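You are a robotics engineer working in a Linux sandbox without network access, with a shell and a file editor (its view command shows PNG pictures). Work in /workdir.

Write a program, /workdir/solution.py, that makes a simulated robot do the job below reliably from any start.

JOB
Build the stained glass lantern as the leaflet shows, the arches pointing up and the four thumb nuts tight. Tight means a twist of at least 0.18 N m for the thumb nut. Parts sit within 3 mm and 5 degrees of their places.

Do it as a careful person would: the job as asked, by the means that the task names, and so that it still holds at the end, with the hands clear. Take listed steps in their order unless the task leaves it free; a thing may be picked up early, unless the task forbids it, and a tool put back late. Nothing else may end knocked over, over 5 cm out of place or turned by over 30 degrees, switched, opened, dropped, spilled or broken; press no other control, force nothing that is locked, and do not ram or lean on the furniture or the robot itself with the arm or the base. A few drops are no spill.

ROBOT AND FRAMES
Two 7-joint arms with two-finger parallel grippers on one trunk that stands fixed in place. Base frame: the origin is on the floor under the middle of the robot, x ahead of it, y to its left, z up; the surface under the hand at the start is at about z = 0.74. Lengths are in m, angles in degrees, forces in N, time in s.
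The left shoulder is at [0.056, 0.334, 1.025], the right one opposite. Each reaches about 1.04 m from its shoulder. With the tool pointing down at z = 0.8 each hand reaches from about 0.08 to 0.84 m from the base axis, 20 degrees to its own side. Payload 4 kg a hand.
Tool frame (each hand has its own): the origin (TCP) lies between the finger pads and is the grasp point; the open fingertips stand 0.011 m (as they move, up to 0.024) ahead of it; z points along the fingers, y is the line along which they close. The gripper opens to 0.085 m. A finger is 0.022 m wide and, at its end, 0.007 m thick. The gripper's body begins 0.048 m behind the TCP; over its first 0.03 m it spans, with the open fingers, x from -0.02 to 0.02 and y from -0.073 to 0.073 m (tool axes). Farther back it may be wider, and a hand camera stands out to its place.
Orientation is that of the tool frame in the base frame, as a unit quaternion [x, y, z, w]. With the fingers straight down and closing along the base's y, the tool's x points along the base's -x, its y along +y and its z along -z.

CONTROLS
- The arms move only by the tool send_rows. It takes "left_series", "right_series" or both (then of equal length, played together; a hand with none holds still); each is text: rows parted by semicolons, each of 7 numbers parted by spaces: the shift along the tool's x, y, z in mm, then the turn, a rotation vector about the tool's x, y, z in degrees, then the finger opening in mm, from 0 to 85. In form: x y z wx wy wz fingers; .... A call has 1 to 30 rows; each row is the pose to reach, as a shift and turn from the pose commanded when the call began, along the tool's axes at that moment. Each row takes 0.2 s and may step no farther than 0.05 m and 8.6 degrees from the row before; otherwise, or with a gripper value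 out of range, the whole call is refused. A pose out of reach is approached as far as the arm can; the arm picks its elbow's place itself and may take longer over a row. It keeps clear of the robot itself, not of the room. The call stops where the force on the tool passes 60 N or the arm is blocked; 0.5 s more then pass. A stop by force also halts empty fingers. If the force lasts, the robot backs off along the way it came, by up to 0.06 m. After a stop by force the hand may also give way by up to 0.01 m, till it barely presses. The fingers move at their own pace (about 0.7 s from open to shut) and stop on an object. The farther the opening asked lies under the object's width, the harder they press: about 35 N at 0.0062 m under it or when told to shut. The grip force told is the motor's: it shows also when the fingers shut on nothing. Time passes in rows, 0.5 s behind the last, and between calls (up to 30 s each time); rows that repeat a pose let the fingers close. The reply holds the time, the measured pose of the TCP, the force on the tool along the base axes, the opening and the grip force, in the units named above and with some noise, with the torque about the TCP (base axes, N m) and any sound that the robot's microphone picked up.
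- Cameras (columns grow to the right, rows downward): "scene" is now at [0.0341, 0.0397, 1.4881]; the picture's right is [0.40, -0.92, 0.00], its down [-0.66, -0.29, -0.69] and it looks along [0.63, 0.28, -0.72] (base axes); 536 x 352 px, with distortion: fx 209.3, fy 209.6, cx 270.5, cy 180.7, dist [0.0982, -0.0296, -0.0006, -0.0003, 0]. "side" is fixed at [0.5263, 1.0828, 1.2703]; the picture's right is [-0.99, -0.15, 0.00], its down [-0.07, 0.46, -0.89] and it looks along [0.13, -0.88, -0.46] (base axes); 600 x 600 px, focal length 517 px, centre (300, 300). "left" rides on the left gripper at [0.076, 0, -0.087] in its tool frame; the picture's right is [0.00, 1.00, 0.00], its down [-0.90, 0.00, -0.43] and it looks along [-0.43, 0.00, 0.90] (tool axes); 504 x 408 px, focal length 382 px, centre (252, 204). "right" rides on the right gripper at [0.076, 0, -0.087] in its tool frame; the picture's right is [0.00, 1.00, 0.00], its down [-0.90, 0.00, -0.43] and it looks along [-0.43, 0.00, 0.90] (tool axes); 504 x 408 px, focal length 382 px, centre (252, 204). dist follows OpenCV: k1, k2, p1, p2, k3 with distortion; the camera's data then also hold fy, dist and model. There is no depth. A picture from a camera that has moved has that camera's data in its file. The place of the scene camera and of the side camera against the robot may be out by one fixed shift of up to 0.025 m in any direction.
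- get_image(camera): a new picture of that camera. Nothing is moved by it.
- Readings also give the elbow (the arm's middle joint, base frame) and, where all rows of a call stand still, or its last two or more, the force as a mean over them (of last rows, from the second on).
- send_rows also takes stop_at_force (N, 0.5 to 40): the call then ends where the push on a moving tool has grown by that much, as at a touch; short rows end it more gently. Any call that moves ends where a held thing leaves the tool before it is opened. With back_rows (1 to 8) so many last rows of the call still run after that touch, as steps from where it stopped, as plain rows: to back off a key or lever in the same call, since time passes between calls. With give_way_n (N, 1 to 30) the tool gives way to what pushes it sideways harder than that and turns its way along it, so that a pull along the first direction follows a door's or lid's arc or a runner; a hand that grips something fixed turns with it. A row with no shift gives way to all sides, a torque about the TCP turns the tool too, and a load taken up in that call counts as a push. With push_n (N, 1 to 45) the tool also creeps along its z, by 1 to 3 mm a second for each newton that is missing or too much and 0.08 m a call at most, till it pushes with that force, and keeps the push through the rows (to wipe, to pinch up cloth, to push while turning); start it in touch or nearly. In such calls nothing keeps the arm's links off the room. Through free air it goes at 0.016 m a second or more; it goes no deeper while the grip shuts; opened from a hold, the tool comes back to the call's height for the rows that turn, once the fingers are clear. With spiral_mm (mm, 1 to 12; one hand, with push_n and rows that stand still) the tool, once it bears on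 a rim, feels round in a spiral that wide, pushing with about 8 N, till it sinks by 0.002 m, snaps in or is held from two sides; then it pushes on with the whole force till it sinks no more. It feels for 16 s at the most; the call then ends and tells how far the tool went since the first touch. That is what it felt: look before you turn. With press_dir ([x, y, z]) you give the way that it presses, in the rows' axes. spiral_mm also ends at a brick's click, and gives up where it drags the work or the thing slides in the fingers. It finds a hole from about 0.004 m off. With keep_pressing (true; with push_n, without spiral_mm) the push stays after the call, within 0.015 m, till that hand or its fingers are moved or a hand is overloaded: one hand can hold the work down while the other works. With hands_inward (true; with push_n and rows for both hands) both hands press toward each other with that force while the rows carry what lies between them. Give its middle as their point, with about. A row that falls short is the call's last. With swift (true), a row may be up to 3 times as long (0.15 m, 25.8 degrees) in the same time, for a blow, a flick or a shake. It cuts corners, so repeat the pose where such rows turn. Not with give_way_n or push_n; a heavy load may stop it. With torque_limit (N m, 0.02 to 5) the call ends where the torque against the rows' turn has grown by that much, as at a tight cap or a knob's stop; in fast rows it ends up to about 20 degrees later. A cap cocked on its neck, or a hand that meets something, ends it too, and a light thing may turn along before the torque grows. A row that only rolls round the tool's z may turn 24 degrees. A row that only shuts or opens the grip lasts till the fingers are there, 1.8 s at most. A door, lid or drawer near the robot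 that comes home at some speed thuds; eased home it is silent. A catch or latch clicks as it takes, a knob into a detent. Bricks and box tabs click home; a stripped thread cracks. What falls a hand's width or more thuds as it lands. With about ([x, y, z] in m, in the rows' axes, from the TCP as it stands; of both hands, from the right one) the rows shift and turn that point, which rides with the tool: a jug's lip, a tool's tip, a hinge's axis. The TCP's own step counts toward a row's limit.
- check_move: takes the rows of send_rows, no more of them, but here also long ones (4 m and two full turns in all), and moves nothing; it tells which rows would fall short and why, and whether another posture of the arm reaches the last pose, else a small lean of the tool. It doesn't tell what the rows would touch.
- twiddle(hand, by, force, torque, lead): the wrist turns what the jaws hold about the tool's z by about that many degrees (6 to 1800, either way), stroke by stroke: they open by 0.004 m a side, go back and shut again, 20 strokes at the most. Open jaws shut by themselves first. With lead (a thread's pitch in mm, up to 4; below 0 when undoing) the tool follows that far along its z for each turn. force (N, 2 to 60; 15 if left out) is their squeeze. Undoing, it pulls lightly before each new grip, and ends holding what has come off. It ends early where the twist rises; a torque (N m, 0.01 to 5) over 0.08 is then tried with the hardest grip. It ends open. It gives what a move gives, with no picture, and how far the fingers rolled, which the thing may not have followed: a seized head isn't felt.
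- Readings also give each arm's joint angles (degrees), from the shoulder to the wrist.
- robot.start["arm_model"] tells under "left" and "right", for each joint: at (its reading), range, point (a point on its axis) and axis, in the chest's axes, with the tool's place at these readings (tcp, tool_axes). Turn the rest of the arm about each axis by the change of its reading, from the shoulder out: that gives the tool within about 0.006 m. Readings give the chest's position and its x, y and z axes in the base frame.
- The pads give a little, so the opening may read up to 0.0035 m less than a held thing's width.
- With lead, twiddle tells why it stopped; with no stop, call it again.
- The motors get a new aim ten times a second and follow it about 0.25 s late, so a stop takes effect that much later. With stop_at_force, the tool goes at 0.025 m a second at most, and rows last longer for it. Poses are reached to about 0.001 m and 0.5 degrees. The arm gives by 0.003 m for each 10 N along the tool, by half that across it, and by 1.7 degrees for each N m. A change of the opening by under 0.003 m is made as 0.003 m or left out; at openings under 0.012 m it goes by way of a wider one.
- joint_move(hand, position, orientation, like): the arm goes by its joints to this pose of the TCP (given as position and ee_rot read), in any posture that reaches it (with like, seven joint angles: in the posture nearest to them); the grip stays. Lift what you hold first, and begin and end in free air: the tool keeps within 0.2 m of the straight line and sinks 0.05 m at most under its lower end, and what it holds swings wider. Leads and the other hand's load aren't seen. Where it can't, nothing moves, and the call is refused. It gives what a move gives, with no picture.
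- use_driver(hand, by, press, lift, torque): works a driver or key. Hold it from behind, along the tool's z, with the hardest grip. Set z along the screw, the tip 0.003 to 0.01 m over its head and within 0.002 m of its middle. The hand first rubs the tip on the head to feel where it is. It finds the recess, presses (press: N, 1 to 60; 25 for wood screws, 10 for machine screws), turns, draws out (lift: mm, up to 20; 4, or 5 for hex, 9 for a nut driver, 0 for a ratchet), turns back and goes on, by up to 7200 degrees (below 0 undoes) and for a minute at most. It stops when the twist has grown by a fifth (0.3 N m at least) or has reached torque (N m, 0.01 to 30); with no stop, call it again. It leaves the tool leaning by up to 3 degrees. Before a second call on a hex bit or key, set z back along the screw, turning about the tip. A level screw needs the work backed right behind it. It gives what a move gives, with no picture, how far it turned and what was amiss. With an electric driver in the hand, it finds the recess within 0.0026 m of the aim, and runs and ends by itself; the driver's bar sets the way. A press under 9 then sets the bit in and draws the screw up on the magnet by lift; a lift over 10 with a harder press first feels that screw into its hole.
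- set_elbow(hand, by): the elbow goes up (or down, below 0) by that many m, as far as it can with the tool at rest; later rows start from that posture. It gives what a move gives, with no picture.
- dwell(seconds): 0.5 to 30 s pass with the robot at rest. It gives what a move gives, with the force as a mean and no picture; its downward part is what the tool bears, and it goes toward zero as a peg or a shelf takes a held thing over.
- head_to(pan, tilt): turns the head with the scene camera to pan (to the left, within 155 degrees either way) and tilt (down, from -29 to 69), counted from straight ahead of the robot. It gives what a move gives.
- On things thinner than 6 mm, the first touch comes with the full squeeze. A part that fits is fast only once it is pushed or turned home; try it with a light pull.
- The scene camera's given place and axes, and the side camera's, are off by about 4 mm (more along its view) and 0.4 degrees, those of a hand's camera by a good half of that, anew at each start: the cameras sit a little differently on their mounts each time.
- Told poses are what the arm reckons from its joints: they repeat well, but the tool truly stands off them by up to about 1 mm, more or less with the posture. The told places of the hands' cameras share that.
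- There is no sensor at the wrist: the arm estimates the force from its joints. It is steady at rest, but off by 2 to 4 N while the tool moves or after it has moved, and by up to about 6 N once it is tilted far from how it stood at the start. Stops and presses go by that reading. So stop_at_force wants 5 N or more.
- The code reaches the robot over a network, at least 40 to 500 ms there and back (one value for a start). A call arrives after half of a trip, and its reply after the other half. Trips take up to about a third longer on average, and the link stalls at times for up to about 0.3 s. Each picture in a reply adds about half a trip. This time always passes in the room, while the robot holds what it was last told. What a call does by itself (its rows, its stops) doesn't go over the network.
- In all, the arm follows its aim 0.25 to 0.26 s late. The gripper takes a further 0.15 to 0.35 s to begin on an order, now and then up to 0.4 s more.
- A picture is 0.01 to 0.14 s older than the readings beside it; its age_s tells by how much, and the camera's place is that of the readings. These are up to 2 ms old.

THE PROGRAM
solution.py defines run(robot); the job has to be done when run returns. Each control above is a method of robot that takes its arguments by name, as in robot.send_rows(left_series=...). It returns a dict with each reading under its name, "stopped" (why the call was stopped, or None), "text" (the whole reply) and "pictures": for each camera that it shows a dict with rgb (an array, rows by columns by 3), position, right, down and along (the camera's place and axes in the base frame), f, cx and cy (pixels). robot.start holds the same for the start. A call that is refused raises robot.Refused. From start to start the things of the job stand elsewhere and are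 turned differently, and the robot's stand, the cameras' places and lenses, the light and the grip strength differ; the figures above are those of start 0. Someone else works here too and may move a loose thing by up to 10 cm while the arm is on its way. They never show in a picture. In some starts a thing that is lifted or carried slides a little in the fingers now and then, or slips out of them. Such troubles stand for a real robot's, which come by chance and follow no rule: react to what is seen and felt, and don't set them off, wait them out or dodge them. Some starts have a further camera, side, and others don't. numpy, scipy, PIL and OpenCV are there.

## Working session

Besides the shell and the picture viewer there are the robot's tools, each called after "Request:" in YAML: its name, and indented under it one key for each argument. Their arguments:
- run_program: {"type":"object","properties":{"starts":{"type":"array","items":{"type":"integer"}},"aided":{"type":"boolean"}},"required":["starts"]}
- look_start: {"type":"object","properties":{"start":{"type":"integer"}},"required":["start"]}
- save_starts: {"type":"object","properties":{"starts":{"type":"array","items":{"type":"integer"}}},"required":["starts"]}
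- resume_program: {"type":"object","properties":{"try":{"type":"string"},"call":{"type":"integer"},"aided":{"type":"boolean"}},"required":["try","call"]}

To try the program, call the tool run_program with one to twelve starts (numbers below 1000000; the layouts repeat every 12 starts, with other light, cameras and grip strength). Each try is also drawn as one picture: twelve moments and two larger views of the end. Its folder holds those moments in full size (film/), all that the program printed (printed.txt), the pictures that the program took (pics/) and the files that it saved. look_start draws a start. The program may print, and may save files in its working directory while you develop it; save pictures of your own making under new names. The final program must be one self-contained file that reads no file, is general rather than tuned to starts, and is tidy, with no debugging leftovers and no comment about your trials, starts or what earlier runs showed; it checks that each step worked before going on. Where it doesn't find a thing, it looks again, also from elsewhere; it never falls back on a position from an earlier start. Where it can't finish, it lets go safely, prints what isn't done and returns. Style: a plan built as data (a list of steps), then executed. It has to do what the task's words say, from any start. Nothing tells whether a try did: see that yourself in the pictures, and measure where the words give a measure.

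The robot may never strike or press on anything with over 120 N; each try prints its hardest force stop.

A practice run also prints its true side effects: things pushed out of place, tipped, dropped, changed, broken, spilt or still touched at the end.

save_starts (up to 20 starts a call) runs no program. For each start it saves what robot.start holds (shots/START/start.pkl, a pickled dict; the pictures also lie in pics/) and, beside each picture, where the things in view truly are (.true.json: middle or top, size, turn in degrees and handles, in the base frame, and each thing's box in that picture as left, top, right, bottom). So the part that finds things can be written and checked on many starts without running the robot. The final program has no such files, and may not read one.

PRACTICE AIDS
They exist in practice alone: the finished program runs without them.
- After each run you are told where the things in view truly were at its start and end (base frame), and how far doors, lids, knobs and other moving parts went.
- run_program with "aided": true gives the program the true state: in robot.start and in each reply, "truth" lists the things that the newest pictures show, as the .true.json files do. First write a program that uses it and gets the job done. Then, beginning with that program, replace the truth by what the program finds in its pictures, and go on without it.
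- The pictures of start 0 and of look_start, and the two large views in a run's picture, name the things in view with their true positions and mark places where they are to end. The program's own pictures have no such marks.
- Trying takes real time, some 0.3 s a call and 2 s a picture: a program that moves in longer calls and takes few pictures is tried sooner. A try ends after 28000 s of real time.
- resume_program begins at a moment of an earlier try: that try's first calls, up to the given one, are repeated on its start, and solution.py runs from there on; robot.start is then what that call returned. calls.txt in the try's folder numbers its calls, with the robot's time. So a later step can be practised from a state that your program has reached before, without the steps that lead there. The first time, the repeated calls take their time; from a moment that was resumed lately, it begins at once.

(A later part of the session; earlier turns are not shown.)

```bash
cd /workdir && cat src/b_shapes.py src/g_plan.py src/e_bench.py
```

```text
# ---------------------------------------------------------------- shapes

class Shape:
    """Sharp edges (rows of point and direction), cones, whose outline depends on the eye, and convex lumps."""

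    def __init__(self, edges=(), cones=(), lumps=()):
        self.edges = np.vstack([np.empty((0, 6)), *edges])
        self.cones, self.lumps = list(cones), list(lumps)

    def __add__(self, other):
        return Shape([self.edges, other.edges], self.cones + other.cones, self.lumps + other.lumps)

    @cached_property
    def solids(self):
        return [hull(lump) for lump in self.lumps]

    @cached_property
    def corners(self):
        return np.vstack(self.lumps)

    @cached_property
    def skin(self):
        """Points all over the surface."""
        points = [self.corners, self.edges[:, :3]]
        for triangle in (lump[corners] for lump in self.lumps for corners in ConvexHull(lump).simplices):
            count = int(np.ptp(triangle, axis=0).max() / 3) + 1
            i, j = np.triu_indices(count + 1)
            points.append(np.column_stack([i, j - i, count - j]) @ triangle / count)
        points = np.vstack(points)
        return points[np.unique(np.round(points / 4), axis=0, return_index=True)[1]]

    def outline(self, eye):
        edges = [self.edges]
        for x, y, z0, r0, z1, r1 in self.cones:
            width = (r0 + (r1 - r0) * (eye[2] - z0) / (z1 - z0)) / max(np.hypot(eye[0] - x, eye[1] - y), 1e-6)
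            if abs(width) < 1:
                for angle in np.arctan2(eye[1] - y, eye[0] - x) + np.arccos(width) * np.array([1, -1]):
                    c, s = np.cos(angle), np.sin(angle)
                    edges.append(line_edge((x + r0 * c, y + r0 * s, z0), (x + r1 * c, y + r1 * s, z1)))
        return np.vstack(edges)


def line_edge(start, end, spacing=2.5):
    way = np.subtract(end, start, dtype=float)
    count = max(round(norm(way) / spacing), 1)
    shares = (np.arange(count)[:, None] + 0.5) / count
    return np.hstack([start + shares * way, np.tile(way / norm(way), (count, 1))])


def circle_edge(x, y, z, radius):
    angles = np.linspace(0, 2 * np.pi, max(round(2.5 * radius), 14), endpoint=False)
    c, s = np.cos(angles), np.sin(angles)
    return np.column_stack([x + radius * c, y + radius * s, z + 0 * c, -s, c, 0 * c])


def loop_edge(corners, z, spacing=2.5):
    return np.vstack([line_edge((*a, z), (*b, z), spacing) for a, b in zip(corners, corners[1:] + corners[:1])])


def rectangle(half_x, half_y, x=0.0, y=0.0):
    return [(x - half_x, y - half_y), (x + half_x, y - half_y), (x + half_x, y + half_y), (x - half_x, y + half_y)]


def hull(points):
    """The convex solid round the points, as planes whose normals point out."""
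    return np.unique(ConvexHull(points).equations.round(5), axis=0)


def block(corners, z0, z1):
    edges = [loop_edge(corners, z0), loop_edge(corners, z1)] + [line_edge((*c, z0), (*c, z1)) for c in corners]
    return Shape(edges, lumps=[np.array([(*corner, z) for corner in corners for z in (z0, z1)], float)])


def lathe(profile, x=0.0, y=0.0, smooth=()):
    """A round body from its profile, a list of (height, radius); at the smooth heights it shows no edge."""
    cones = [(x, y, z0, r0, z1, r1) for (z0, r0), (z1, r1) in zip(profile, profile[1:]) if z1 > z0]
    rim = circle_edge(0, 0, 0, 8)[:, :3] / 8
    lumps = [np.vstack([rim * r0 + (x, y, z0), rim * r1 + (x, y, z1)]) for _, _, z0, r0, z1, r1 in cones]
    return Shape([circle_edge(x, y, z, r) for z, r in profile if r > 1.5 and z not in smooth], cones, lumps)


TABLE = 740.0
PLATE_TOP, ROD_TOP, ROD_SPACING, THREAD_PITCH = 18.0, 135.0, 46.0, 1.0
POST_LENGTH, POCKET_DEPTH, PANE_HEIGHT, CROWN_THICKNESS, COLLAR_TOP = 110.0, 5.0, 104.0, 4.0, 18.0
POST_FOOT = PLATE_TOP - POCKET_DEPTH
POST_TOP = POST_FOOT + POST_LENGTH
CROWN_TOP = POST_TOP + CROWN_THICKNESS
CORNERS = rectangle(ROD_SPACING, ROD_SPACING)
WINDOW = [(-21, 13), (21, 13), (21, 62), (19, 72), (15, 80), (0, 92), (-15, 80), (-19, 72), (-21, 62)]
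DIAMOND = [(0, 30.5), (13, 50.5), (0, 70.5), (-13, 50.5)]
PANE_COLOURS = {"red pane": (2, -1, -1), "yellow pane": (1, 0.5, -1.5),
                "green pane": (-0.7, 1.7, -1), "blue pane": (-1, -0.6, 1.6)}
PANE_LEADS = np.vstack([loop_edge(WINDOW, 0), loop_edge(DIAMOND, 0)])[:, [0, 2, 1, 3, 5, 4]]


def base_shape():
    shape = block(rectangle(67, 67), 4, PLATE_TOP)
    shape += Shape([circle_edge(0, 0, PLATE_TOP + 8.5, radius) for radius in (21.6, 23.6)])
    for x, y in CORNERS:
        rod = lathe([(PLATE_TOP + 3, 3), (ROD_TOP - 2, 3)], x, y)
        shape += Shape([circle_edge(x, y, ROD_TOP, 2), loop_edge(rectangle(11.4, 11.4, x, y), PLATE_TOP)],
                       rod.cones, rod.lumps)
    return shape


def post_shape():
    side = np.array([(10, -10), (10, -2.8), (5.75, -2.8), (5.75, 2.8), (10, 2.8)])
    section = [tuple(corner) for yaw in range(0, 360, 90) for corner in side @ turn(z=-yaw)[:2, :2]]
    edges = [loop_edge(section, POST_LENGTH, 1.5), loop_edge(section, 0), circle_edge(0, 0, POST_LENGTH, 3.75)]
    edges += [line_edge((*corner, 0), (*corner, POST_LENGTH)) for corner in section if max(np.abs(corner)) > 9]
    return Shape(edges, lumps=block(rectangle(10, 10), 0, POST_LENGTH).lumps)


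def pane_shape():
    corners = rectangle(39.25, 2)
    ends = [line_edge((x, -1, z), (x, 1, z), 0.15) for x in (-39.25, 39.25) for z in (0, PANE_HEIGHT)]
    return block(corners, 0, PANE_HEIGHT) + Shape(ends)


def crown_shape():
    holes = [circle_edge(x, y, CROWN_THICKNESS, 3.75) for x, y in CORNERS] + [circle_edge(0, 0, COLLAR_TOP - 2, 25)]
    return (block(rectangle(60, 60), 0, CROWN_THICKNESS) + lathe([(CROWN_THICKNESS, 28), (COLLAR_TOP, 28)])
            + Shape(holes))


@dataclass(frozen=True, eq=False)
class Kind:
    """What is known of a kind of thing before it is seen."""
    name: str
    shape: Shape
    period: float               # the turn after which it looks the same; 0 for round things
    width: float = 0.0          # between the fingers, gripped from above
    tip_height: float = 0.0     # of the fingertips in that grip
    grip_period: float = 15.0
    leans: tuple = (0,)         # by how much it may be leaned in its slot
    lies_at: float = 90.0       # its lean when it has fallen over
    rises_from: float = 0.0     # the lean from which it rocks back upright
    slots: tuple = ()           # the kind and place of each thing that it carries in the kit


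POST = Kind("post", post_shape(), 90, 20, POST_LENGTH - 38, 90)
PANE = Kind("pane", pane_shape(), 180, 4, PANE_HEIGHT - 36, 180, (0, -2.5, 2.5))
CROWN = Kind("crown plate", crown_shape(), 90, 56, CROWN_THICKNESS + 2)
CANDLE = Kind("candle", lathe([(0, 19), (48.5, 19.1)]), 0, 38, 16, rises_from=12)
NUT = Kind("thumb nut", lathe([(0, 12.55), (12, 12.55), (12, 7.9), (16, 4), (20, 6.2), (29.5, 0.7)]), 0, 25.4, 2.5,
           lies_at=123, rises_from=36)
ROOF = Kind("roof", lathe([(0, 24.4), (8, 24.4), (8, 36.1), (10.35, 36.1), (48, 4.5), (52, 4.5), (54.8, 9.25),
                           (66, 9.25), (70.85, 5.1)], smooth=(66,)), 0, 18, 46, lies_at=116, rises_from=28)
BASE = Kind("base", base_shape(), 90, 48, PLATE_TOP + 2, 90)
HOLDER = Kind("post holder", block(rectangle(55, 55), 0, 20), 90,
              slots=[(POST, shift(x, y, 6)) for x, y in rectangle(33, 33)])
RACK = Kind("pane rack", block(rectangle(52, 95), 0, 22), 180,
            slots=[(PANE, shift(0, y, 6)) for y in (-78, -26, 26, 78)])


def tip_lead(gap):
    """How far the fingertips stand ahead of the TCP."""
    return np.sqrt(57.15 ** 2 - (gap / 2 - 5.4) ** 2) - 32.5


@lru_cache(maxsize=64)
def hand_shape(gap):
    """The hand in the tool frame; its first five lumps are the fingers and the palm."""
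    def box(xs, ys, zs):
        return np.array(list(itertools.product(xs, ys, zs)), float)

    tip, inner, knuckle = tip_lead(gap), gap / 2, 65 + gap / 10
    finger = [np.vstack([box((-11, 11), (inner, inner + 7.5), (tip, tip - 38)),
                         box((-11, 11), (inner + 13,), (tip - 20, tip - 38))]),
              np.vstack([box((-14, 14), (inner + 1, inner + 26), (tip - 38,)),
                         box((-20, 20), (inner + 4, inner + 30), (tip - 48,)),
                         box((-20, 20), (6, knuckle), (-58, -90))])]
    body = [box((-30, 28), (-38, 38), (-52, -75)), box((-54, 45), (-39, 39), (-75, -300)),
            box((60, 98), (-24, 24), (-78, -116)), box((40, 85), (-47, 47), (-116, -155))]
    return Shape(lumps=finger + [lump * (1, -1, 1) for lump in finger] + body)


@dataclass(eq=False)
class Thing:
    kind: Kind
    pose: np.ndarray
    name: str = ""
    riders: list = field(default_factory=list)

    @property
    def place(self):
        return self.pose[:3, 3]

    @property
    def middle(self):
        return moved(self.pose, self.kind.shape.corners[:, 2].max() / 2 * UP)

    @property
    def lowest(self):
        return moved(self.pose, self.kind.shape.corners)[:, 2].min()

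    @property
    def pieces(self):
        return [self, *self.riders]

    def move_to(self, pose):
        change = pose @ inverse(self.pose)
        for piece in self.pieces:
            piece.pose = change @ piece.pose

    def edges(self, eye):
        local = self.kind.shape.outline(moved(inverse(self.pose), eye))
        return np.hstack([moved(self.pose, local[:, :3]), local[:, 3:] @ self.pose[:3, :3].T])

    def points(self):
        """Points all over the thing and what rides on it."""
        return np.vstack([moved(piece.pose, piece.kind.shape.skin) for piece in self.pieces])

    def solids(self, margin=0.0):
        return [planes @ inverse(self.pose) - (0, 0, 0, margin) for planes in self.kind.shape.solids]


def alike(kind, pose, other, distance, angle):
    """Whether two poses of a thing agree, but for turns that leave it looking the same."""
    error, middle = inverse(other) @ pose, Thing(kind, np.eye(4)).middle
    spin = wrapped(swing_and_yaw(error)[1], kind.period) if kind.period else 0
    return norm(moved(error, middle) - middle) < distance and max(lean_of(error), abs(spin)) < angle


def new_thing(kind):
    """A thing as it comes in the kit, standing at the origin of the table."""
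    pose = shift(z=TABLE)
    return Thing(kind, pose, kind.name, [Thing(rider, pose @ slot, rider.name) for rider, slot in kind.slots])


# ---------------------------------------------------------------- the plan

@dataclass(frozen=True, eq=False)
class Seat:
    """Where a part sits on the base. It goes there straight down, and meets its guides when it is drop above."""
    part: str
    pose: np.ndarray
    drop: float


@dataclass(frozen=True)
class Step:
    text: str
    action: callable
    arguments: tuple = ()


# The parts in the order of the leaflet, in the frame of the base: its plaque marks the front, toward -y.
SEATS = [
    Seat("candle", shift(z=PLATE_TOP), 9),
    *[Seat("post", shift(x, y, POST_FOOT), ROD_TOP - POST_FOOT) for x, y in CORNERS],
    Seat("green pane", placed(0, ROD_SPACING, PLATE_TOP, 0), POST_TOP - PLATE_TOP),
    Seat("yellow pane", placed(-ROD_SPACING, 0, PLATE_TOP, 90), POST_TOP - PLATE_TOP),
    Seat("red pane", placed(ROD_SPACING, 0, PLATE_TOP, 90), POST_TOP - PLATE_TOP),
    Seat("blue pane", placed(0, -ROD_SPACING, PLATE_TOP, 0), POST_TOP - PLATE_TOP),
    Seat("crown plate", shift(z=POST_TOP), ROD_TOP - POST_TOP),
    *[Seat("thumb nut", shift(x, y, CROWN_TOP), ROD_TOP - CROWN_TOP) for x, y in CORNERS],
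    Seat("roof", shift(z=POST_TOP + COLLAR_TOP - 8), 8),
]

PLAN = [
    Step("find the kit", Builder.take_stock),
    Step("bring the base within reach", Builder.bring_base_within_reach),
    Step("find the front of the base", Builder.study_base),
    Step("tell the panes apart", Builder.study_rack),
    *[Step(f"mount a {seat.part}", Builder.mount, (seat,)) for seat in SEATS],
]

TRIES = 8


def attempt(builder, step):
    """Does one step, anew after each trouble. Tells whether it was done."""
    for tried in range(TRIES):
        try:
            if tried:
                builder.free_hands()
                builder.find_lost()
            step.action(builder, *step.arguments)
            return True
        except Trouble as trouble:
            print(f"Trying to {step.text}: {trouble}.")
            if isinstance(trouble, DeadEnd):
                break
    return False


def run(robot):
    builder = Builder(robot, SEATS)
    undone = list(itertools.dropwhile(lambda step: attempt(builder, step), PLAN))
    attempt(builder, Step("take the hands away", Builder.finish))
    print("Not done: " + "; ".join(step.text for step in undone) + "." if undone else "The lantern is built.")


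# ---------------------------------------------------------------- what stands on the table

KIT = [(BASE, 1), (RACK, 1), (HOLDER, 1), (CROWN, 1), (ROOF, 1), (CANDLE, 1), (NUT, 4)]
TABLE_AREA = (260, -620), (1160, 780)
SPOTS = np.mgrid[300:860:8, -500:620:8].reshape(2, -1).T.astype(float)
LEAST_MERIT = 0.72


def standing(thing, height=None):
    """The pose of the thing if it stood quite upright."""
    return placed(*thing.place[:2], thing.place[2] if height is None else height, swing_and_yaw(thing.pose)[1])


def settle(thing):
    """Takes the small errors out of the pose of a thing that rests on something."""
    if not thing.kind.period:
        thing.pose = placed(*thing.place, heading(thing.pose[:3, 2])) @ turn(y=lean_of(thing.pose))
    for axis in np.vstack([thing.pose[:3, :3].T, -thing.pose[:3, :3].T]):
        if angle_between(axis, UP) < 3:
            thing.pose = turned_about(thing.pose, thing.middle, np.degrees(np.cross(axis, UP)))
    if thing.lowest < TABLE + 3:
        thing.pose = shift(z=TABLE - thing.lowest) @ thing.pose


def upside_down(thing):
    return Thing(thing.kind, turned_about(thing.pose, thing.middle, 180 * thing.pose[:3, 0]))


class Bench:
    """The things on the table as they were last seen."""

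    def __init__(self, seats):
        self.seats = seats
        self.things, self.failed_grasps = [], []
        self.chart, self.bare = None, None

    @property
    def base(self):
        return self.all_of(BASE)[0]

    @property
    def pieces(self):
        return [piece for thing in self.things for piece in thing.pieces]

    def all_of(self, kind):
        return [piece for piece in self.pieces if piece.kind is kind]

    def carrier(self, piece):
        return next(thing for thing in self.things if piece in thing.pieces)

    def put(self, piece, carrier=None):
        """Notes that the piece now rides on the carrier, or on nothing."""
        former = self.carrier(piece)
        (self.things if former is piece else former.riders).remove(piece)
        (carrier.riders if carrier else self.things).append(piece)

    def obstacles(self, *spared):
        spared = [piece for thing in spared if thing for piece in thing.pieces]
        return np.vstack([moved(piece.pose, piece.kind.shape.skin) for piece in self.pieces if piece not in spared])

    def homes(self, thing):
        """The free slots and seats that the thing fits, each with its carrier."""
        homes = [(carrier.pose @ slot, carrier) for carrier in self.things for kind, slot in carrier.kind.slots
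                 if kind is thing.kind]
        homes += [(self.base.pose @ seat.pose, self.base) for seat in self.seats if seat.part == thing.name]
        return [(pose, carrier) for pose, carrier in homes
                if not any(rider is not thing and norm(rider.middle - Thing(thing.kind, pose).middle) < 12
                           for rider in carrier.riders)]

    def is_home(self, thing, pose, carrier):
        if carrier is not self.base:
            return alike(thing.kind, thing.pose, pose, 6, 8)
        return any(alike(thing.kind, thing.pose, shift(z=height) @ pose, 2.5, 3)
                   for height in ((0, 2, 4, 6) if thing.kind is NUT else (0,)))

    def seek(self, thing, chart, count=5):
        """Moves an upright thing to where the chart shows it best. Tells whether it was found."""
        others = [piece for piece in self.pieces if piece not in thing.pieces]
        taken = np.zeros(chart.size[::-1], bool)
        for other in others:
            taken |= chart.footprint(other.points())
        start, best, best_pose = thing.pose, 0.0, thing.pose
        for score, pose in chart.candidates(thing, thing.kind.period, 40):
            column, row = np.int32((pose[:2, 3] - chart.low) / chart.CELL + 0.5)
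            if taken[row, column] or count == 0:
                continue
            count -= 1
            thing.move_to(pose)
            views = sorted(chart.views, key=lambda view: -len(view.edges_of(thing, others)))[:2]
            support = max(fit(thing, [view], others, (4, 4, 2, 0, 0, 4)) for view in views[::-1])
            if support > 0.45 and support * score > best:
                best, best_pose = support * score, standing(thing, start[2, 3])
        yaw = swing_and_yaw(inverse(start) @ best_pose)[1]
        thing.move_to(best_pose @ turn(z=wrapped(yaw, thing.kind.period or 360) - yaw))
        return best > 0

    def take_stock(self, views):
        """Looks for all that is still missing from the kit."""
        self.chart = Chart(views, *TABLE_AREA)
        for kind, count in KIT:
            while len(self.all_of(kind)) < count:
                thing = new_thing(kind)
                if not self.seek(thing, self.chart):
                    raise Trouble(f"no {kind.name} was found")
                self.things.append(thing)
        self.bare = cv2.medianBlur(np.uint8(self.chart.bare()), 9) > 0
        for thing in self.things:
            self.bare |= cv2.dilate(np.uint8(self.chart.footprint(thing.points())), np.ones((25, 25))) > 0

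    def refresh(self, views, others):
        """Betters the places of those of the other things that the views show well."""
        for thing in self.things:
            start = thing.pose
            if thing in others and lean_of(start) < 1 and fit(thing, views, others, (2, 2, 0, 0, 0, 2)) < 0.6:
                thing.move_to(start)
                if thing is self.base and all(len(view.edges_of(thing, others)) > 200 for view in views):
                    self.seek(thing, Chart(views, thing.place[:2] - 150, thing.place[:2] + 150))

    def search(self, thing, views):
        """Moves a part to the pose, any way up, that best explains what no other thing does. Tells if it was found."""
        others = [piece for piece in self.pieces if piece is not thing]
        self.refresh(views, others)
        edges = edges_in_space(views, others)
        edges = edges[self.chart.read(self.bare, edges) > 0.5]
        if len(edges) < 20:
            return False
        matcher, homes = Matcher(thing.kind, edges), self.homes(thing)
        solids, found = [planes for other in others for planes in other.solids()], []
        for pose in [pose for pose, _ in homes] + [thing.pose] + matcher.likely_poses(12):
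            trial = Thing(thing.kind, pose)
            support = fit(trial, views, others, (4, 4, 4, 8, 8, 8), shift(*trial.middle), (4, 2.5, 1.5, 1.5))
            home = next((carrier for pose, carrier in homes if self.is_home(trial, pose, carrier)), None)
            doubt = -0.15 if home else (3 * inside(trial.points(), solids, -4).mean() + (trial.lowest < TABLE - 4)
                                        + 1 - self.chart.read(self.bare, trial.points()).mean())
            if thing.kind is PANE:
                scores = colour_scores(trial, views, [trial, *others])
                doubt += scores.max() - scores[list(PANE_COLOURS).index(thing.name)]
            found.append((support + matcher.rating(trial.pose) - doubt, trial.pose, home))
        merit, pose, home = max(found, key=lambda item: item[0])
        if merit < LEAST_MERIT:
            return False
        thing.pose = pose
        self.put(thing, home)
        if not home:
            self.tell_top_from_bottom(thing, views)
            settle(thing)
        return True

    def tell_top_from_bottom(self, thing, views):
        """Some parts have the same outline either way up; unless their marks say otherwise, they stand upright."""
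        if thing.kind in (PANE, CANDLE, POST):
            others = [piece for piece in self.pieces if piece is not thing]
            score = {PANE: arch_score, CANDLE: wick_score}.get(thing.kind, lambda *_: 0)
            thing.pose = max(thing, upside_down(thing),
                             key=lambda way: score(way, views, [way, *others]) + 0.01 * way.pose[2, 2]).pose

    def name_panes(self, views):
        panes = self.all_of(PANE)
        scores = np.array([colour_scores(pane, views, self.pieces) for pane in panes])
        if not scores.any(axis=1).all():
            raise Trouble("the colour of a pane cannot be seen")
        for pane, index in zip(panes, linear_sum_assignment(scores, maximize=True)[1]):
            pane.name = list(PANE_COLOURS)[index]

    def face_front(self, views):
        """Turns the frame of the base so that its brass plaque lies toward -y. Tells whether that was seen."""
        base = self.base

        def warmth(pose, xs):
            points = moved(pose, [(x, -67.8, z) for x in xs for z in (8, 10, 12)])
            colours = np.vstack([np.empty((0, 3))] + [view.colour_at(points, self.pieces, base) for view in views
                                                      if moved(inverse(pose), view.eye)[1] < -100])
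            return np.mean(colours[:, 0] - colours[:, 2]) if len(colours) else np.nan

        poses = [base.pose @ turn(z=yaw) for yaw in range(0, 360, 90)]
        brass = np.nan_to_num([warmth(pose, range(-18, 19, 3)) - warmth(pose, (-54, -48, -42, 42, 48, 54)) for pose in poses])
        base.pose = poses[int(brass.argmax())]
        return brass.max() - np.sort(brass)[-2] > 0.08

    def room_for(self, thing, spared=(), kept_free=()):
        """A map of how much room the thing would have round it at each place on the table."""
        chart, blocked = self.chart, ~self.bare
        for points in [other.points() for other in self.things if other not in (thing, *spared)] + list(kept_free):
            blocked |= chart.footprint(points)
        own = chart.footprint(thing.points()[:, :2] - thing.place[:2] + chart.low + 60 * chart.CELL, (121, 121))
        free = cv2.filter2D(np.float32(blocked), -1, np.float32(own)) < 0.5
        room = cv2.distanceTransform(np.uint8(free), cv2.DIST_L2, 5) * chart.CELL
        return lambda places: chart.read(room, places)
```

```bash
cd /workdir && cat src/d_arm.py; cat dev/t_load.py; cat dev/t_recover.py; cat dev/mock.py; cat build.sh
```

```text
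# ---------------------------------------------------------------- the arms

HAND_CAMERA = (76, 0, -87)
EASY_POSTURE = [0, 15, 0, 90, 0, 80, 0]
STROKE_END = 105.0
ROWS_PER_CALL = 30


class Arm:
    """One arm with its gripper and hand camera."""

    def __init__(self, rig, name):
        self.rig, self.name = rig, name
        start = rig.robot.start
        model = start["arm_model"][name]
        joints = np.array(model["point"]) * 1000
        self.shoulder = joints[1] @ np.array(start["chest axes"]) + np.array(start["chest position"]) * 1000
        self.upper_arm, self.forearm = norm(joints[3] - joints[1]), norm(joints[5] - joints[3])
        self.hand_length = norm(np.array(model["tcp"]) * 1000 - joints[5])
        self.roll_sign = np.sign(np.dot(model["axis"][6], model["tool_axes"][2]))
        self.side = np.sign(self.shoulder[1])
        self.parking = tool_pose((430, 540 * self.side, 1100), 180)
        self.offset, camera = np.zeros(3), camera_pose(start["pictures"][name])
        self.offset = camera[:3, 3] - moved(self.pose, HAND_CAMERA)
        self.mount, self.mount_error = inverse(self.pose) @ camera, np.eye(4)
        self.aim, self.opening = self.pose, 85.0
        self.calibrated = False
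        self.load, self.hold, self.grip = None, None, None

    def reading(self, what):
        return np.array(self.rig.reading[f"{self.name}_{what}"], float)

    @property
    def pose(self):
        """The pose of the tool, shifted so that it agrees with the told place of the camera."""
        pose = shift(*self.reading("position") * 1000 + self.offset)
        pose[:3, :3] = Rotation.from_quat(self.reading("ee_rot")).as_matrix()
        return pose

    @property
    def gap(self):
        return round(float(self.reading("finger_gap")) * 1000, 1)

    @property
    def joint_roll(self):
        return -self.roll_sign * self.reading("joint angles")[6]

    @property
    def twisted(self):
        """Whether the shoulder or the wrist is about to flip over, or has done so."""
        angles = self.reading("joint angles")
        return abs(angles[0]) > 100 or angles[1] < -10 or abs(angles[4]) > 100 or angles[5] < 5

    def wrist(self, pose):
        return pose[:3, 3] - self.hand_length * pose[:3, 2]

    def spare_reach(self, pose):
        return self.upper_arm + self.forearm - norm(self.wrist(pose) - self.shoulder)

    def distance(self, places):
        return np.linalg.norm(np.asarray(places)[..., :2] - self.shoulder[:2], axis=-1)

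    def bearing(self, place):
        return heading(np.asarray(place)[:2] - self.shoulder[:2])

    def roll(self, pose):
        """About how far the last joint stands from the middle of its range in this pose."""
        return wrapped(swing_and_yaw(pose @ DOWNWARD)[1] - self.bearing(self.wrist(pose)) - 180)

    def bend(self, pose):
        """About how far the wrist is bent in this pose, with the elbow up; below 0 if it is bent upward."""
        way = self.wrist(pose) - self.shoulder
        length, sideways = norm(way), unit(np.cross(UP, way))
        cosine = (length ** 2 + self.forearm ** 2 - self.upper_arm ** 2) / (2 * length * self.forearm)
        forearm = moved(turn(*sideways * np.degrees(np.arccos(np.clip(cosine, -1, 1)))), way)
        return np.copysign(angle_between(forearm, pose[:3, 2]), np.cross(forearm, pose[:3, 2]) @ sideways)

    def within_reach(self, pose, spare=12.0, pivot=None):
        """The pose, leaned toward the shoulder about the pivot or the TCP as far as is needed to reach it."""
        pivot = pose[:3, 3] if pivot is None else pivot
        axis = unit(np.cross(pivot - self.shoulder, UP))
        for lean in np.arange(0, 60, 0.5):
            leaned = turned_about(pose, pivot, axis * lean)
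            if self.spare_reach(leaned) >= spare:
                break
        return leaned

    def line(self, start, goal, step=45.0, swing_step=6.5, start_roll=None):
        """Poses along a straight line; the hand turns the way round that its last joint allows."""
        (swing0, yaw0), (swing1, _) = swing_and_yaw(start @ DOWNWARD), swing_and_yaw(goal @ DOWNWARD)
        roll0 = self.roll(start)
        if start_roll is not None:
            roll0 = start_roll + wrapped(roll0 - start_roll)
        yaw_change = self.roll(goal) - roll0 + wrapped(self.bearing(self.wrist(goal)) - self.bearing(self.wrist(start)))
        way = goal[:3, 3] - start[:3, 3]
        count = int(np.ceil(max(norm(way) / step, (abs(yaw_change) + norm(swing1 - swing0)) / swing_step, 1)))
        return [shift(*start[:3, 3] + t * way) @ turn(*swing0 + t * (swing1 - swing0)) @ turn(z=yaw0 + t * yaw_change)
                @ DOWNWARD for t in np.arange(1, count + 1) / count]

    def route(self, goals, **pace):
        """Poses from the present aim through all the goals."""
        poses, last, roll = [], self.aim, self.joint_roll
        for goal in goals:
            poses += self.line(last, goal, start_roll=roll, **pace)
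            last, roll = goal, None
        return poses

    def go(self, *goals, step=40.0, **options):
        """Moves straight through the goals, expecting to meet nothing."""
        poses = [self.aim]
        for pose in self.route(goals, step=step):
            poses += steps_between(poses[-1], self.within_reach(pose, 2.0), 8.0)
        stopped = self.rig.play({self: poses[1:] + poses[-1:] * 2}, **options)
        if stopped:
            raise Trouble(f"the {self.name} arm was stopped: {stopped}")

    def creep(self, *goals):
        self.go(*goals, step=20.0, stop_at_force=12)
        if norm(self.pose[:3, 3] - goals[-1][:3, 3]) > 4:
            raise Trouble(f"the {self.name} arm falls short")

    def unwind(self, goal):
        """Goes to the goal by the joints, into an easy posture."""
        self.rig.call("joint_move", hand=self.name, position=list((goal[:3, 3] - self.offset) / 1000),
                      orientation=list(Rotation.from_matrix(goal[:3, :3]).as_quat()), like=EASY_POSTURE)
        self.aim = self.pose

    def lower(self, depth, step=1.2, force=7.0):
        """Goes down by depth, or till something is met. Tells how far it went."""
        goal, start = shift(z=-depth) @ self.aim, self.pose[2, 3]
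        self.rig.play({self: self.route([goal, goal], step=step)}, free=False, stop_at_force=force)
        self.check_load()
        return start - self.pose[2, 3]

    def stroke(self, axis, step, torque):
        """Shuts the fingers and turns clockwise round an upright axis. Tells whether the twist rose by torque."""
        self.opening = 0.0
        poses = [turned_about(shift(z=-THREAD_PITCH * angle / 360) @ self.aim, axis, -angle * UP)
                 for angle in np.arange(0, max(self.joint_roll + STROKE_END, step), step)[:ROWS_PER_CALL]]
        stopped = self.rig.play({self: poses}, free=False, torque_limit=torque)
        self.check_load()
        if stopped and "torque" not in stopped:
            raise Trouble(f"the {self.name} arm was stopped: {stopped}")
        return bool(stopped)

    def roll_back(self, place):
        """Opens the fingers a little and rolls the hand back for a new stroke, ending upright at the place."""
        self.opening = self.hold.width + 9
        angles = np.linspace(0, self.joint_roll - STROKE_END, int(abs(self.joint_roll - STROKE_END) / 22) + 2)
        poses = [self.aim @ turn(z=angle) for angle in angles]
        self.rig.play({self: poses + [tool_pose(place, swing_and_yaw(poses[-1] @ DOWNWARD)[1])] * 2})

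    def holds(self):
        return abs(self.gap - self.hold.width) < min(3.5, 0.5 * self.hold.width)

    def check_load(self):
        if self.load and not self.holds():
            raise Trouble(f"the {self.load.name} is not between the fingers")

    def set_opening(self, opening):
        self.opening = opening
        self.rig.play({self: [self.aim]}, free=False)

    def look(self):
        view = View(self.rig.robot.get_image(camera=self.name)["pictures"][self.name], self)
        if self.load:
            self.load.move_to(view.tool @ inverse(self.grip))
        return view


class Rig:
    """The robot: its two arms and their latest readings."""

    def __init__(self, robot):
        self.robot, self.reading = robot, robot.start
        self.arms = [Arm(self, "left"), Arm(self, "right")]

    def other(self, arm):
        return self.arms[1 - self.arms.index(arm)]

    def call(self, control, **arguments):
        try:
            self.reading = getattr(self.robot, control)(**arguments)
        except self.robot.Refused as refusal:
            raise Trouble(f"the robot refused a move: {refusal}") from refusal
        return self.reading["stopped"]

    def play(self, routes, free=True, **options):
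        """Plays a list of poses for one arm or each. Free moves end in free air, where a reading tells the aim."""
        count = max(len(poses) for poses in routes.values())
        routes = {arm: poses + poses[-1:] * (count - len(poses)) for arm, poses in routes.items()}
        for first in range(0, count, ROWS_PER_CALL):
            parts = {arm: poses[first:first + ROWS_PER_CALL] for arm, poses in routes.items()}
            series = {f"{arm.name}_series": self.rows(arm, poses) for arm, poses in parts.items()}
            stopped = self.call("send_rows", **series, **options)
            for arm, poses in parts.items():
                arm.aim = arm.pose if stopped else poses[-1]
            if stopped:
                return stopped
        if free:
            for arm in routes:
                error = inverse(arm.aim) @ arm.pose
                share = 0.35 if norm(error[:3, 3]) < 1.5 and norm(turn_of(error)) < 1.0 else 1.0
                arm.aim = arm.aim @ shift(*error[:3, 3] * share) @ turn(*turn_of(error) * share)
        return None

    @staticmethod
    def rows(arm, poses):
        steps = [inverse(arm.aim) @ pose for pose in poses]
        turns = [turn_of(step) for step in steps]
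        for i in range(1, len(turns)):
            other_way = turns[i] * (1 - 360 / max(norm(turns[i]), 1e-9))
            if norm(other_way - turns[i - 1]) < norm(turns[i] - turns[i - 1]):
                turns[i] = other_way
        return ";".join(" ".join(f"{value:.3f}" for value in (*step[:3, 3], *rotation, arm.opening))
                        for step, rotation in zip(steps, turns))
exec(open('/workdir/dev/ov.py').read().split("if __name__")[0])
import re
np.set_printoptions(precision=1,suppress=True,floatmode='fixed',sign=' ')
kind=sys.argv[1]
def d(F,p,p0): T=inverse(F)@p@inverse(p0)@F; return np.r_[T[0,3],T[2,3],turn_of(T)[1]]
for run in sys.argv[2:]:
  for dd in sorted(glob.glob(f'/workdir/runs/{run}*')):
    if not os.path.exists(dd+'/shots.pkl'): continue
    S=pickle.load(open(dd+'/shots.pkl','rb')); L=open(dd+'/log.txt').read().split('\n')
    for j,l in enumerate(L):
        if not l.startswith('   see_load'): continue
        m=re.search(r'v(\d+) (.*?) \d',L[j-1]); i=int(m[1])
        if kind not in m[2]: continue
        went=[]
        for l2 in L[j+1:]:
            if l2.startswith(('*','   see_load')): break
            if l2.startswith('   lower'): a=re.search(r"'([\d.]+) went ([-\d.]+)",l2); went.append((float(a[1]),float(a[2])))
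        v,T=getview(S[i]); t=v.load; p0=t.pose; F=v.tool@turn(y=np.degrees(np.arctan2(-v.tool[2,0],-v.tool[2,2]))); out=[]
        tilt=lean_of(inverse(t.pose)@v.tool@DOWNWARD)
        for sp in (SNUG,(0.8,0.6,2,0.3,0.6,0.3)):
            t.pose=p0; r=fit(t,[v],T,sp,F,(8,5,3,2,1.5,1.5)); out.append('%.2f %s'%(r,d(F,t.pose,p0)))
        t.pose=p0
        if r<.9:
            r=best_fit(t,[v],T,[(0,0,z,0,w,0) for z in range(0,31,5) for w in (0,-7,7,-14,14,-22,22)],spread=SLID,frame=F,widths=(12,8,5,3,2,1.5)); out.append('%.2f %s'%(r,d(F,t.pose,p0)))
        else: out.append(' '*21)
        print(dd[-11:],'%3d'%i,'%2.0f'%tilt,*out,'n%d'%len(went),'left %.1f'%(went[-1][0]-1-went[-1][1]) if went else '',sep=' | ',flush=True)
# offline: can the planner get each really dropped part back into its seat? (kinematic stand-in)
exec(open('/workdir/dev/mock.py').read().split("if __na"+"me__=='__main__':\n    for n in sys")[0])
KINDS={k.name:k for k in list(globals().values()) if isinstance(k,Kind)}
for n in map(int,sys.argv[1:]):
    d0=f'/workdir/runs/015_start{n}'; S=pickle.load(open(d0+'/shots.pkl','rb')); D=pickle.load(open(d0+'/drops.pkl','rb')); F=pickle.load(open(f'/tmp/F{n}.pkl','rb'))
    for k,d in enumerate(D):
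        if not F[k][0]: continue
        b,m=mocked(n); P=b.bench
        seen=S[d['views'][-1]]['things']
        P.all_of(RACK)[0].move_to([p for kk,_,p,_ in seen if kk==RACK.name][0])
        i=next(i for i,s in enumerate(SEATS) if s.part==d['name'])
        for s in SEATS[:i]:
            t=next(p for p in P.pieces if p.name==s.part and p not in P.base.riders); P.put(t,P.base); t.move_to(P.base.pose@s.pose)
        t=min([p for p in P.pieces if p.name==d['name']],key=lambda p:norm(p.middle-Thing(p.kind,F[k][1]).middle)); P.put(t); t.pose=F[k][1]
        for p in [p for p in P.pieces if p.name==d['name'] and p is not t and p.kind is NUT]: p.name='x'
        for p in P.all_of(POST):
            if p is not t and p not in P.base.riders: p.name='x'
        clash=inside(t.points(),[pl for o in P.pieces if o is not t for pl in o.solids()],-3).any()
        print(n,k,d['name'],'lean %.0f low %.0f'%(lean_of(t.pose),t.lowest-TABLE),'CLASH' if clash else '',end=' -> '); t0=time.time()
        try: b.mount(SEATS[i]); print('OK',end='')
        except Trouble as e: print('FAIL',e,end='')
        print(' cpu %.0f'%(time.time()-t0),flush=True)
# offline: whole control flow on a kinematic stand-in (no vision)
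exec(open('/workdir/dev/plan.py').read().split("if __name__")[0])
class Mock(FR):
    def __init__(s,n):
        FR.__init__(s,n); s.r=dict(s.start); s.P={}; s.t=0; s.calls=0; s.minz=1e9; s.hook=None
        for h in('left','right'):
            s.P[h]=shift(*np.array(s.r[h+'_position'])*1000); s.P[h][:3,:3]=Rotation.from_quat(s.r[h+'_ee_rot']).as_matrix()
        s.roll={h:None for h in s.P}
    def reply(s,stopped=None):
        for h,P in s.P.items(): s.r[h+'_position']=P[:3,3]/1000; s.r[h+'_ee_rot']=Rotation.from_matrix(P[:3,:3]).as_quat()
        for a in s.b.rig.arms: s.r[a.name+'_joint angles']=[0]*5+[a.bend(s.P[a.name]),-a.roll_sign*a.roll(s.P[a.name])]
        s.r['stopped']=stopped; s.r['time']=s.t; s.calls+=1; return dict(s.r)
    def send_rows(s,stop_at_force=None,torque_limit=None,**k):
        dur=0
        if torque_limit:
            s.strokes=getattr(s,'strokes',0)+1
            if s.strokes%14 in(12,13,0): s.r[[x for x in k][0][:-7]+'_finger_gap']=s.width/1000; return s.reply('torque')
        for a in s.b.rig.arms:
            h=a.name
            if h+'_series' not in k: continue
            rows=np.array([[float(x) for x in r.split()] for r in k[h+'_series'].split(';')]); assert len(rows)<=30
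            last=np.eye(4); d=0
            for r in rows:
                T=shift(*r[:3])@turn(*r[3:6]); st=norm(T[:3,3]-last[:3,3])
                tv=turn_of(inverse(last)@T); assert st<=50 and (norm(tv)<=8.6 or norm(tv)<=24 and st<.01 and norm(tv[:2])<.01),('step',st,turn_of(inverse(last)@T)); last=T
                d+=max(.2,st/25 if stop_at_force else 0)
                if a.spare_reach(s.P[h]@T)<0: print('   OUT OF REACH',h,(s.P[h]@T)[:3,3])
            s.P[h]=s.P[h]@last; dur=max(dur,d)
            s.r[h+'_finger_gap']=(rows[-1,6] if rows[-1,6]>0 else s.width)/1000
        s.t+=dur+.8
        return s.reply(s.hook and s.hook(s))
    def joint_move(s,hand,position,orientation,like):
        print('[unwind]',end=' '); s.P[hand]=shift(*np.array(position)*1000); s.P[hand][:3,:3]=Rotation.from_quat(orientation).as_matrix(); s.t+=11; return s.reply()
    def get_image(s,camera):
        a=[a for a in s.b.rig.arms if a.name==camera][0]; C=shift(*a.offset)@s.P[camera]@a.mount; s.t+=.4
        return {'pictures':{camera:dict(rgb=np.full((408,504,3),128,np.uint8),position=C[:3,3]/1000,right=C[:3,0],down=C[:3,1],along=C[:3,2],f=382,cx=252,cy=204)}}
def fit(*a,**k): return 1.0
def calibrate(arm,*a): arm.calibrated=True
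Bench.face_front=Bench.name_panes=Bench.seek=Bench.tell_top_from_bottom=lambda *a:True
Bench.search=lambda s,t,v:(settle(t),True)[1]
Bench.take_stock0=Bench.take_stock
_take=Builder.take
def take(s,t,h): s.rig.robot.width=h.width; print(t.name[:6]+':%s%.0f'%(h.arm.name[0],lean_of(h.grasp(t)@DOWNWARD)),end=' ',flush=True); return _take(s,t,h)
Builder.take=take
for _n in ('set_down','hand_over','draw'):
    def _w(f=getattr(Builder,_n),n=_n):
        def g(*a,**k): print('['+n+']',end=' '); return f(*a,**k)
        return g
    setattr(Builder,_n,_w())
def mocked(n):
    Bench.take_stock=Bench.take_stock0; seek=Bench.seek
    w=world(n); m=Mock(n); b=Builder(m,SEATS); b.bench=w.bench; m.b=b; Bench.take_stock=lambda *a:None
    return b,m
def mock(n):
    b,m=mocked(n); t0=time.time(); print(n,end=' ')
    undone=list(itertools.dropwhile(lambda s:attempt(b,s),PLAN)); b.finish()
    print('| undone',len(undone),'t %.0f calls %d cpu %.0f'%(m.t,m.calls,time.time()-t0),flush=True)
if __name__=='__main__':
    for n in sys.argv[1:]: mock(int(n))
#!/bin/sh
cd /workdir
if [ "$1" = final ]; then cat src/*.py > solution.py; else cat src/*.py dev/hook.py > solution.py; fi
python3 -c "import ast;ast.parse(open('solution.py').read())" && wc -l solution.py
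```

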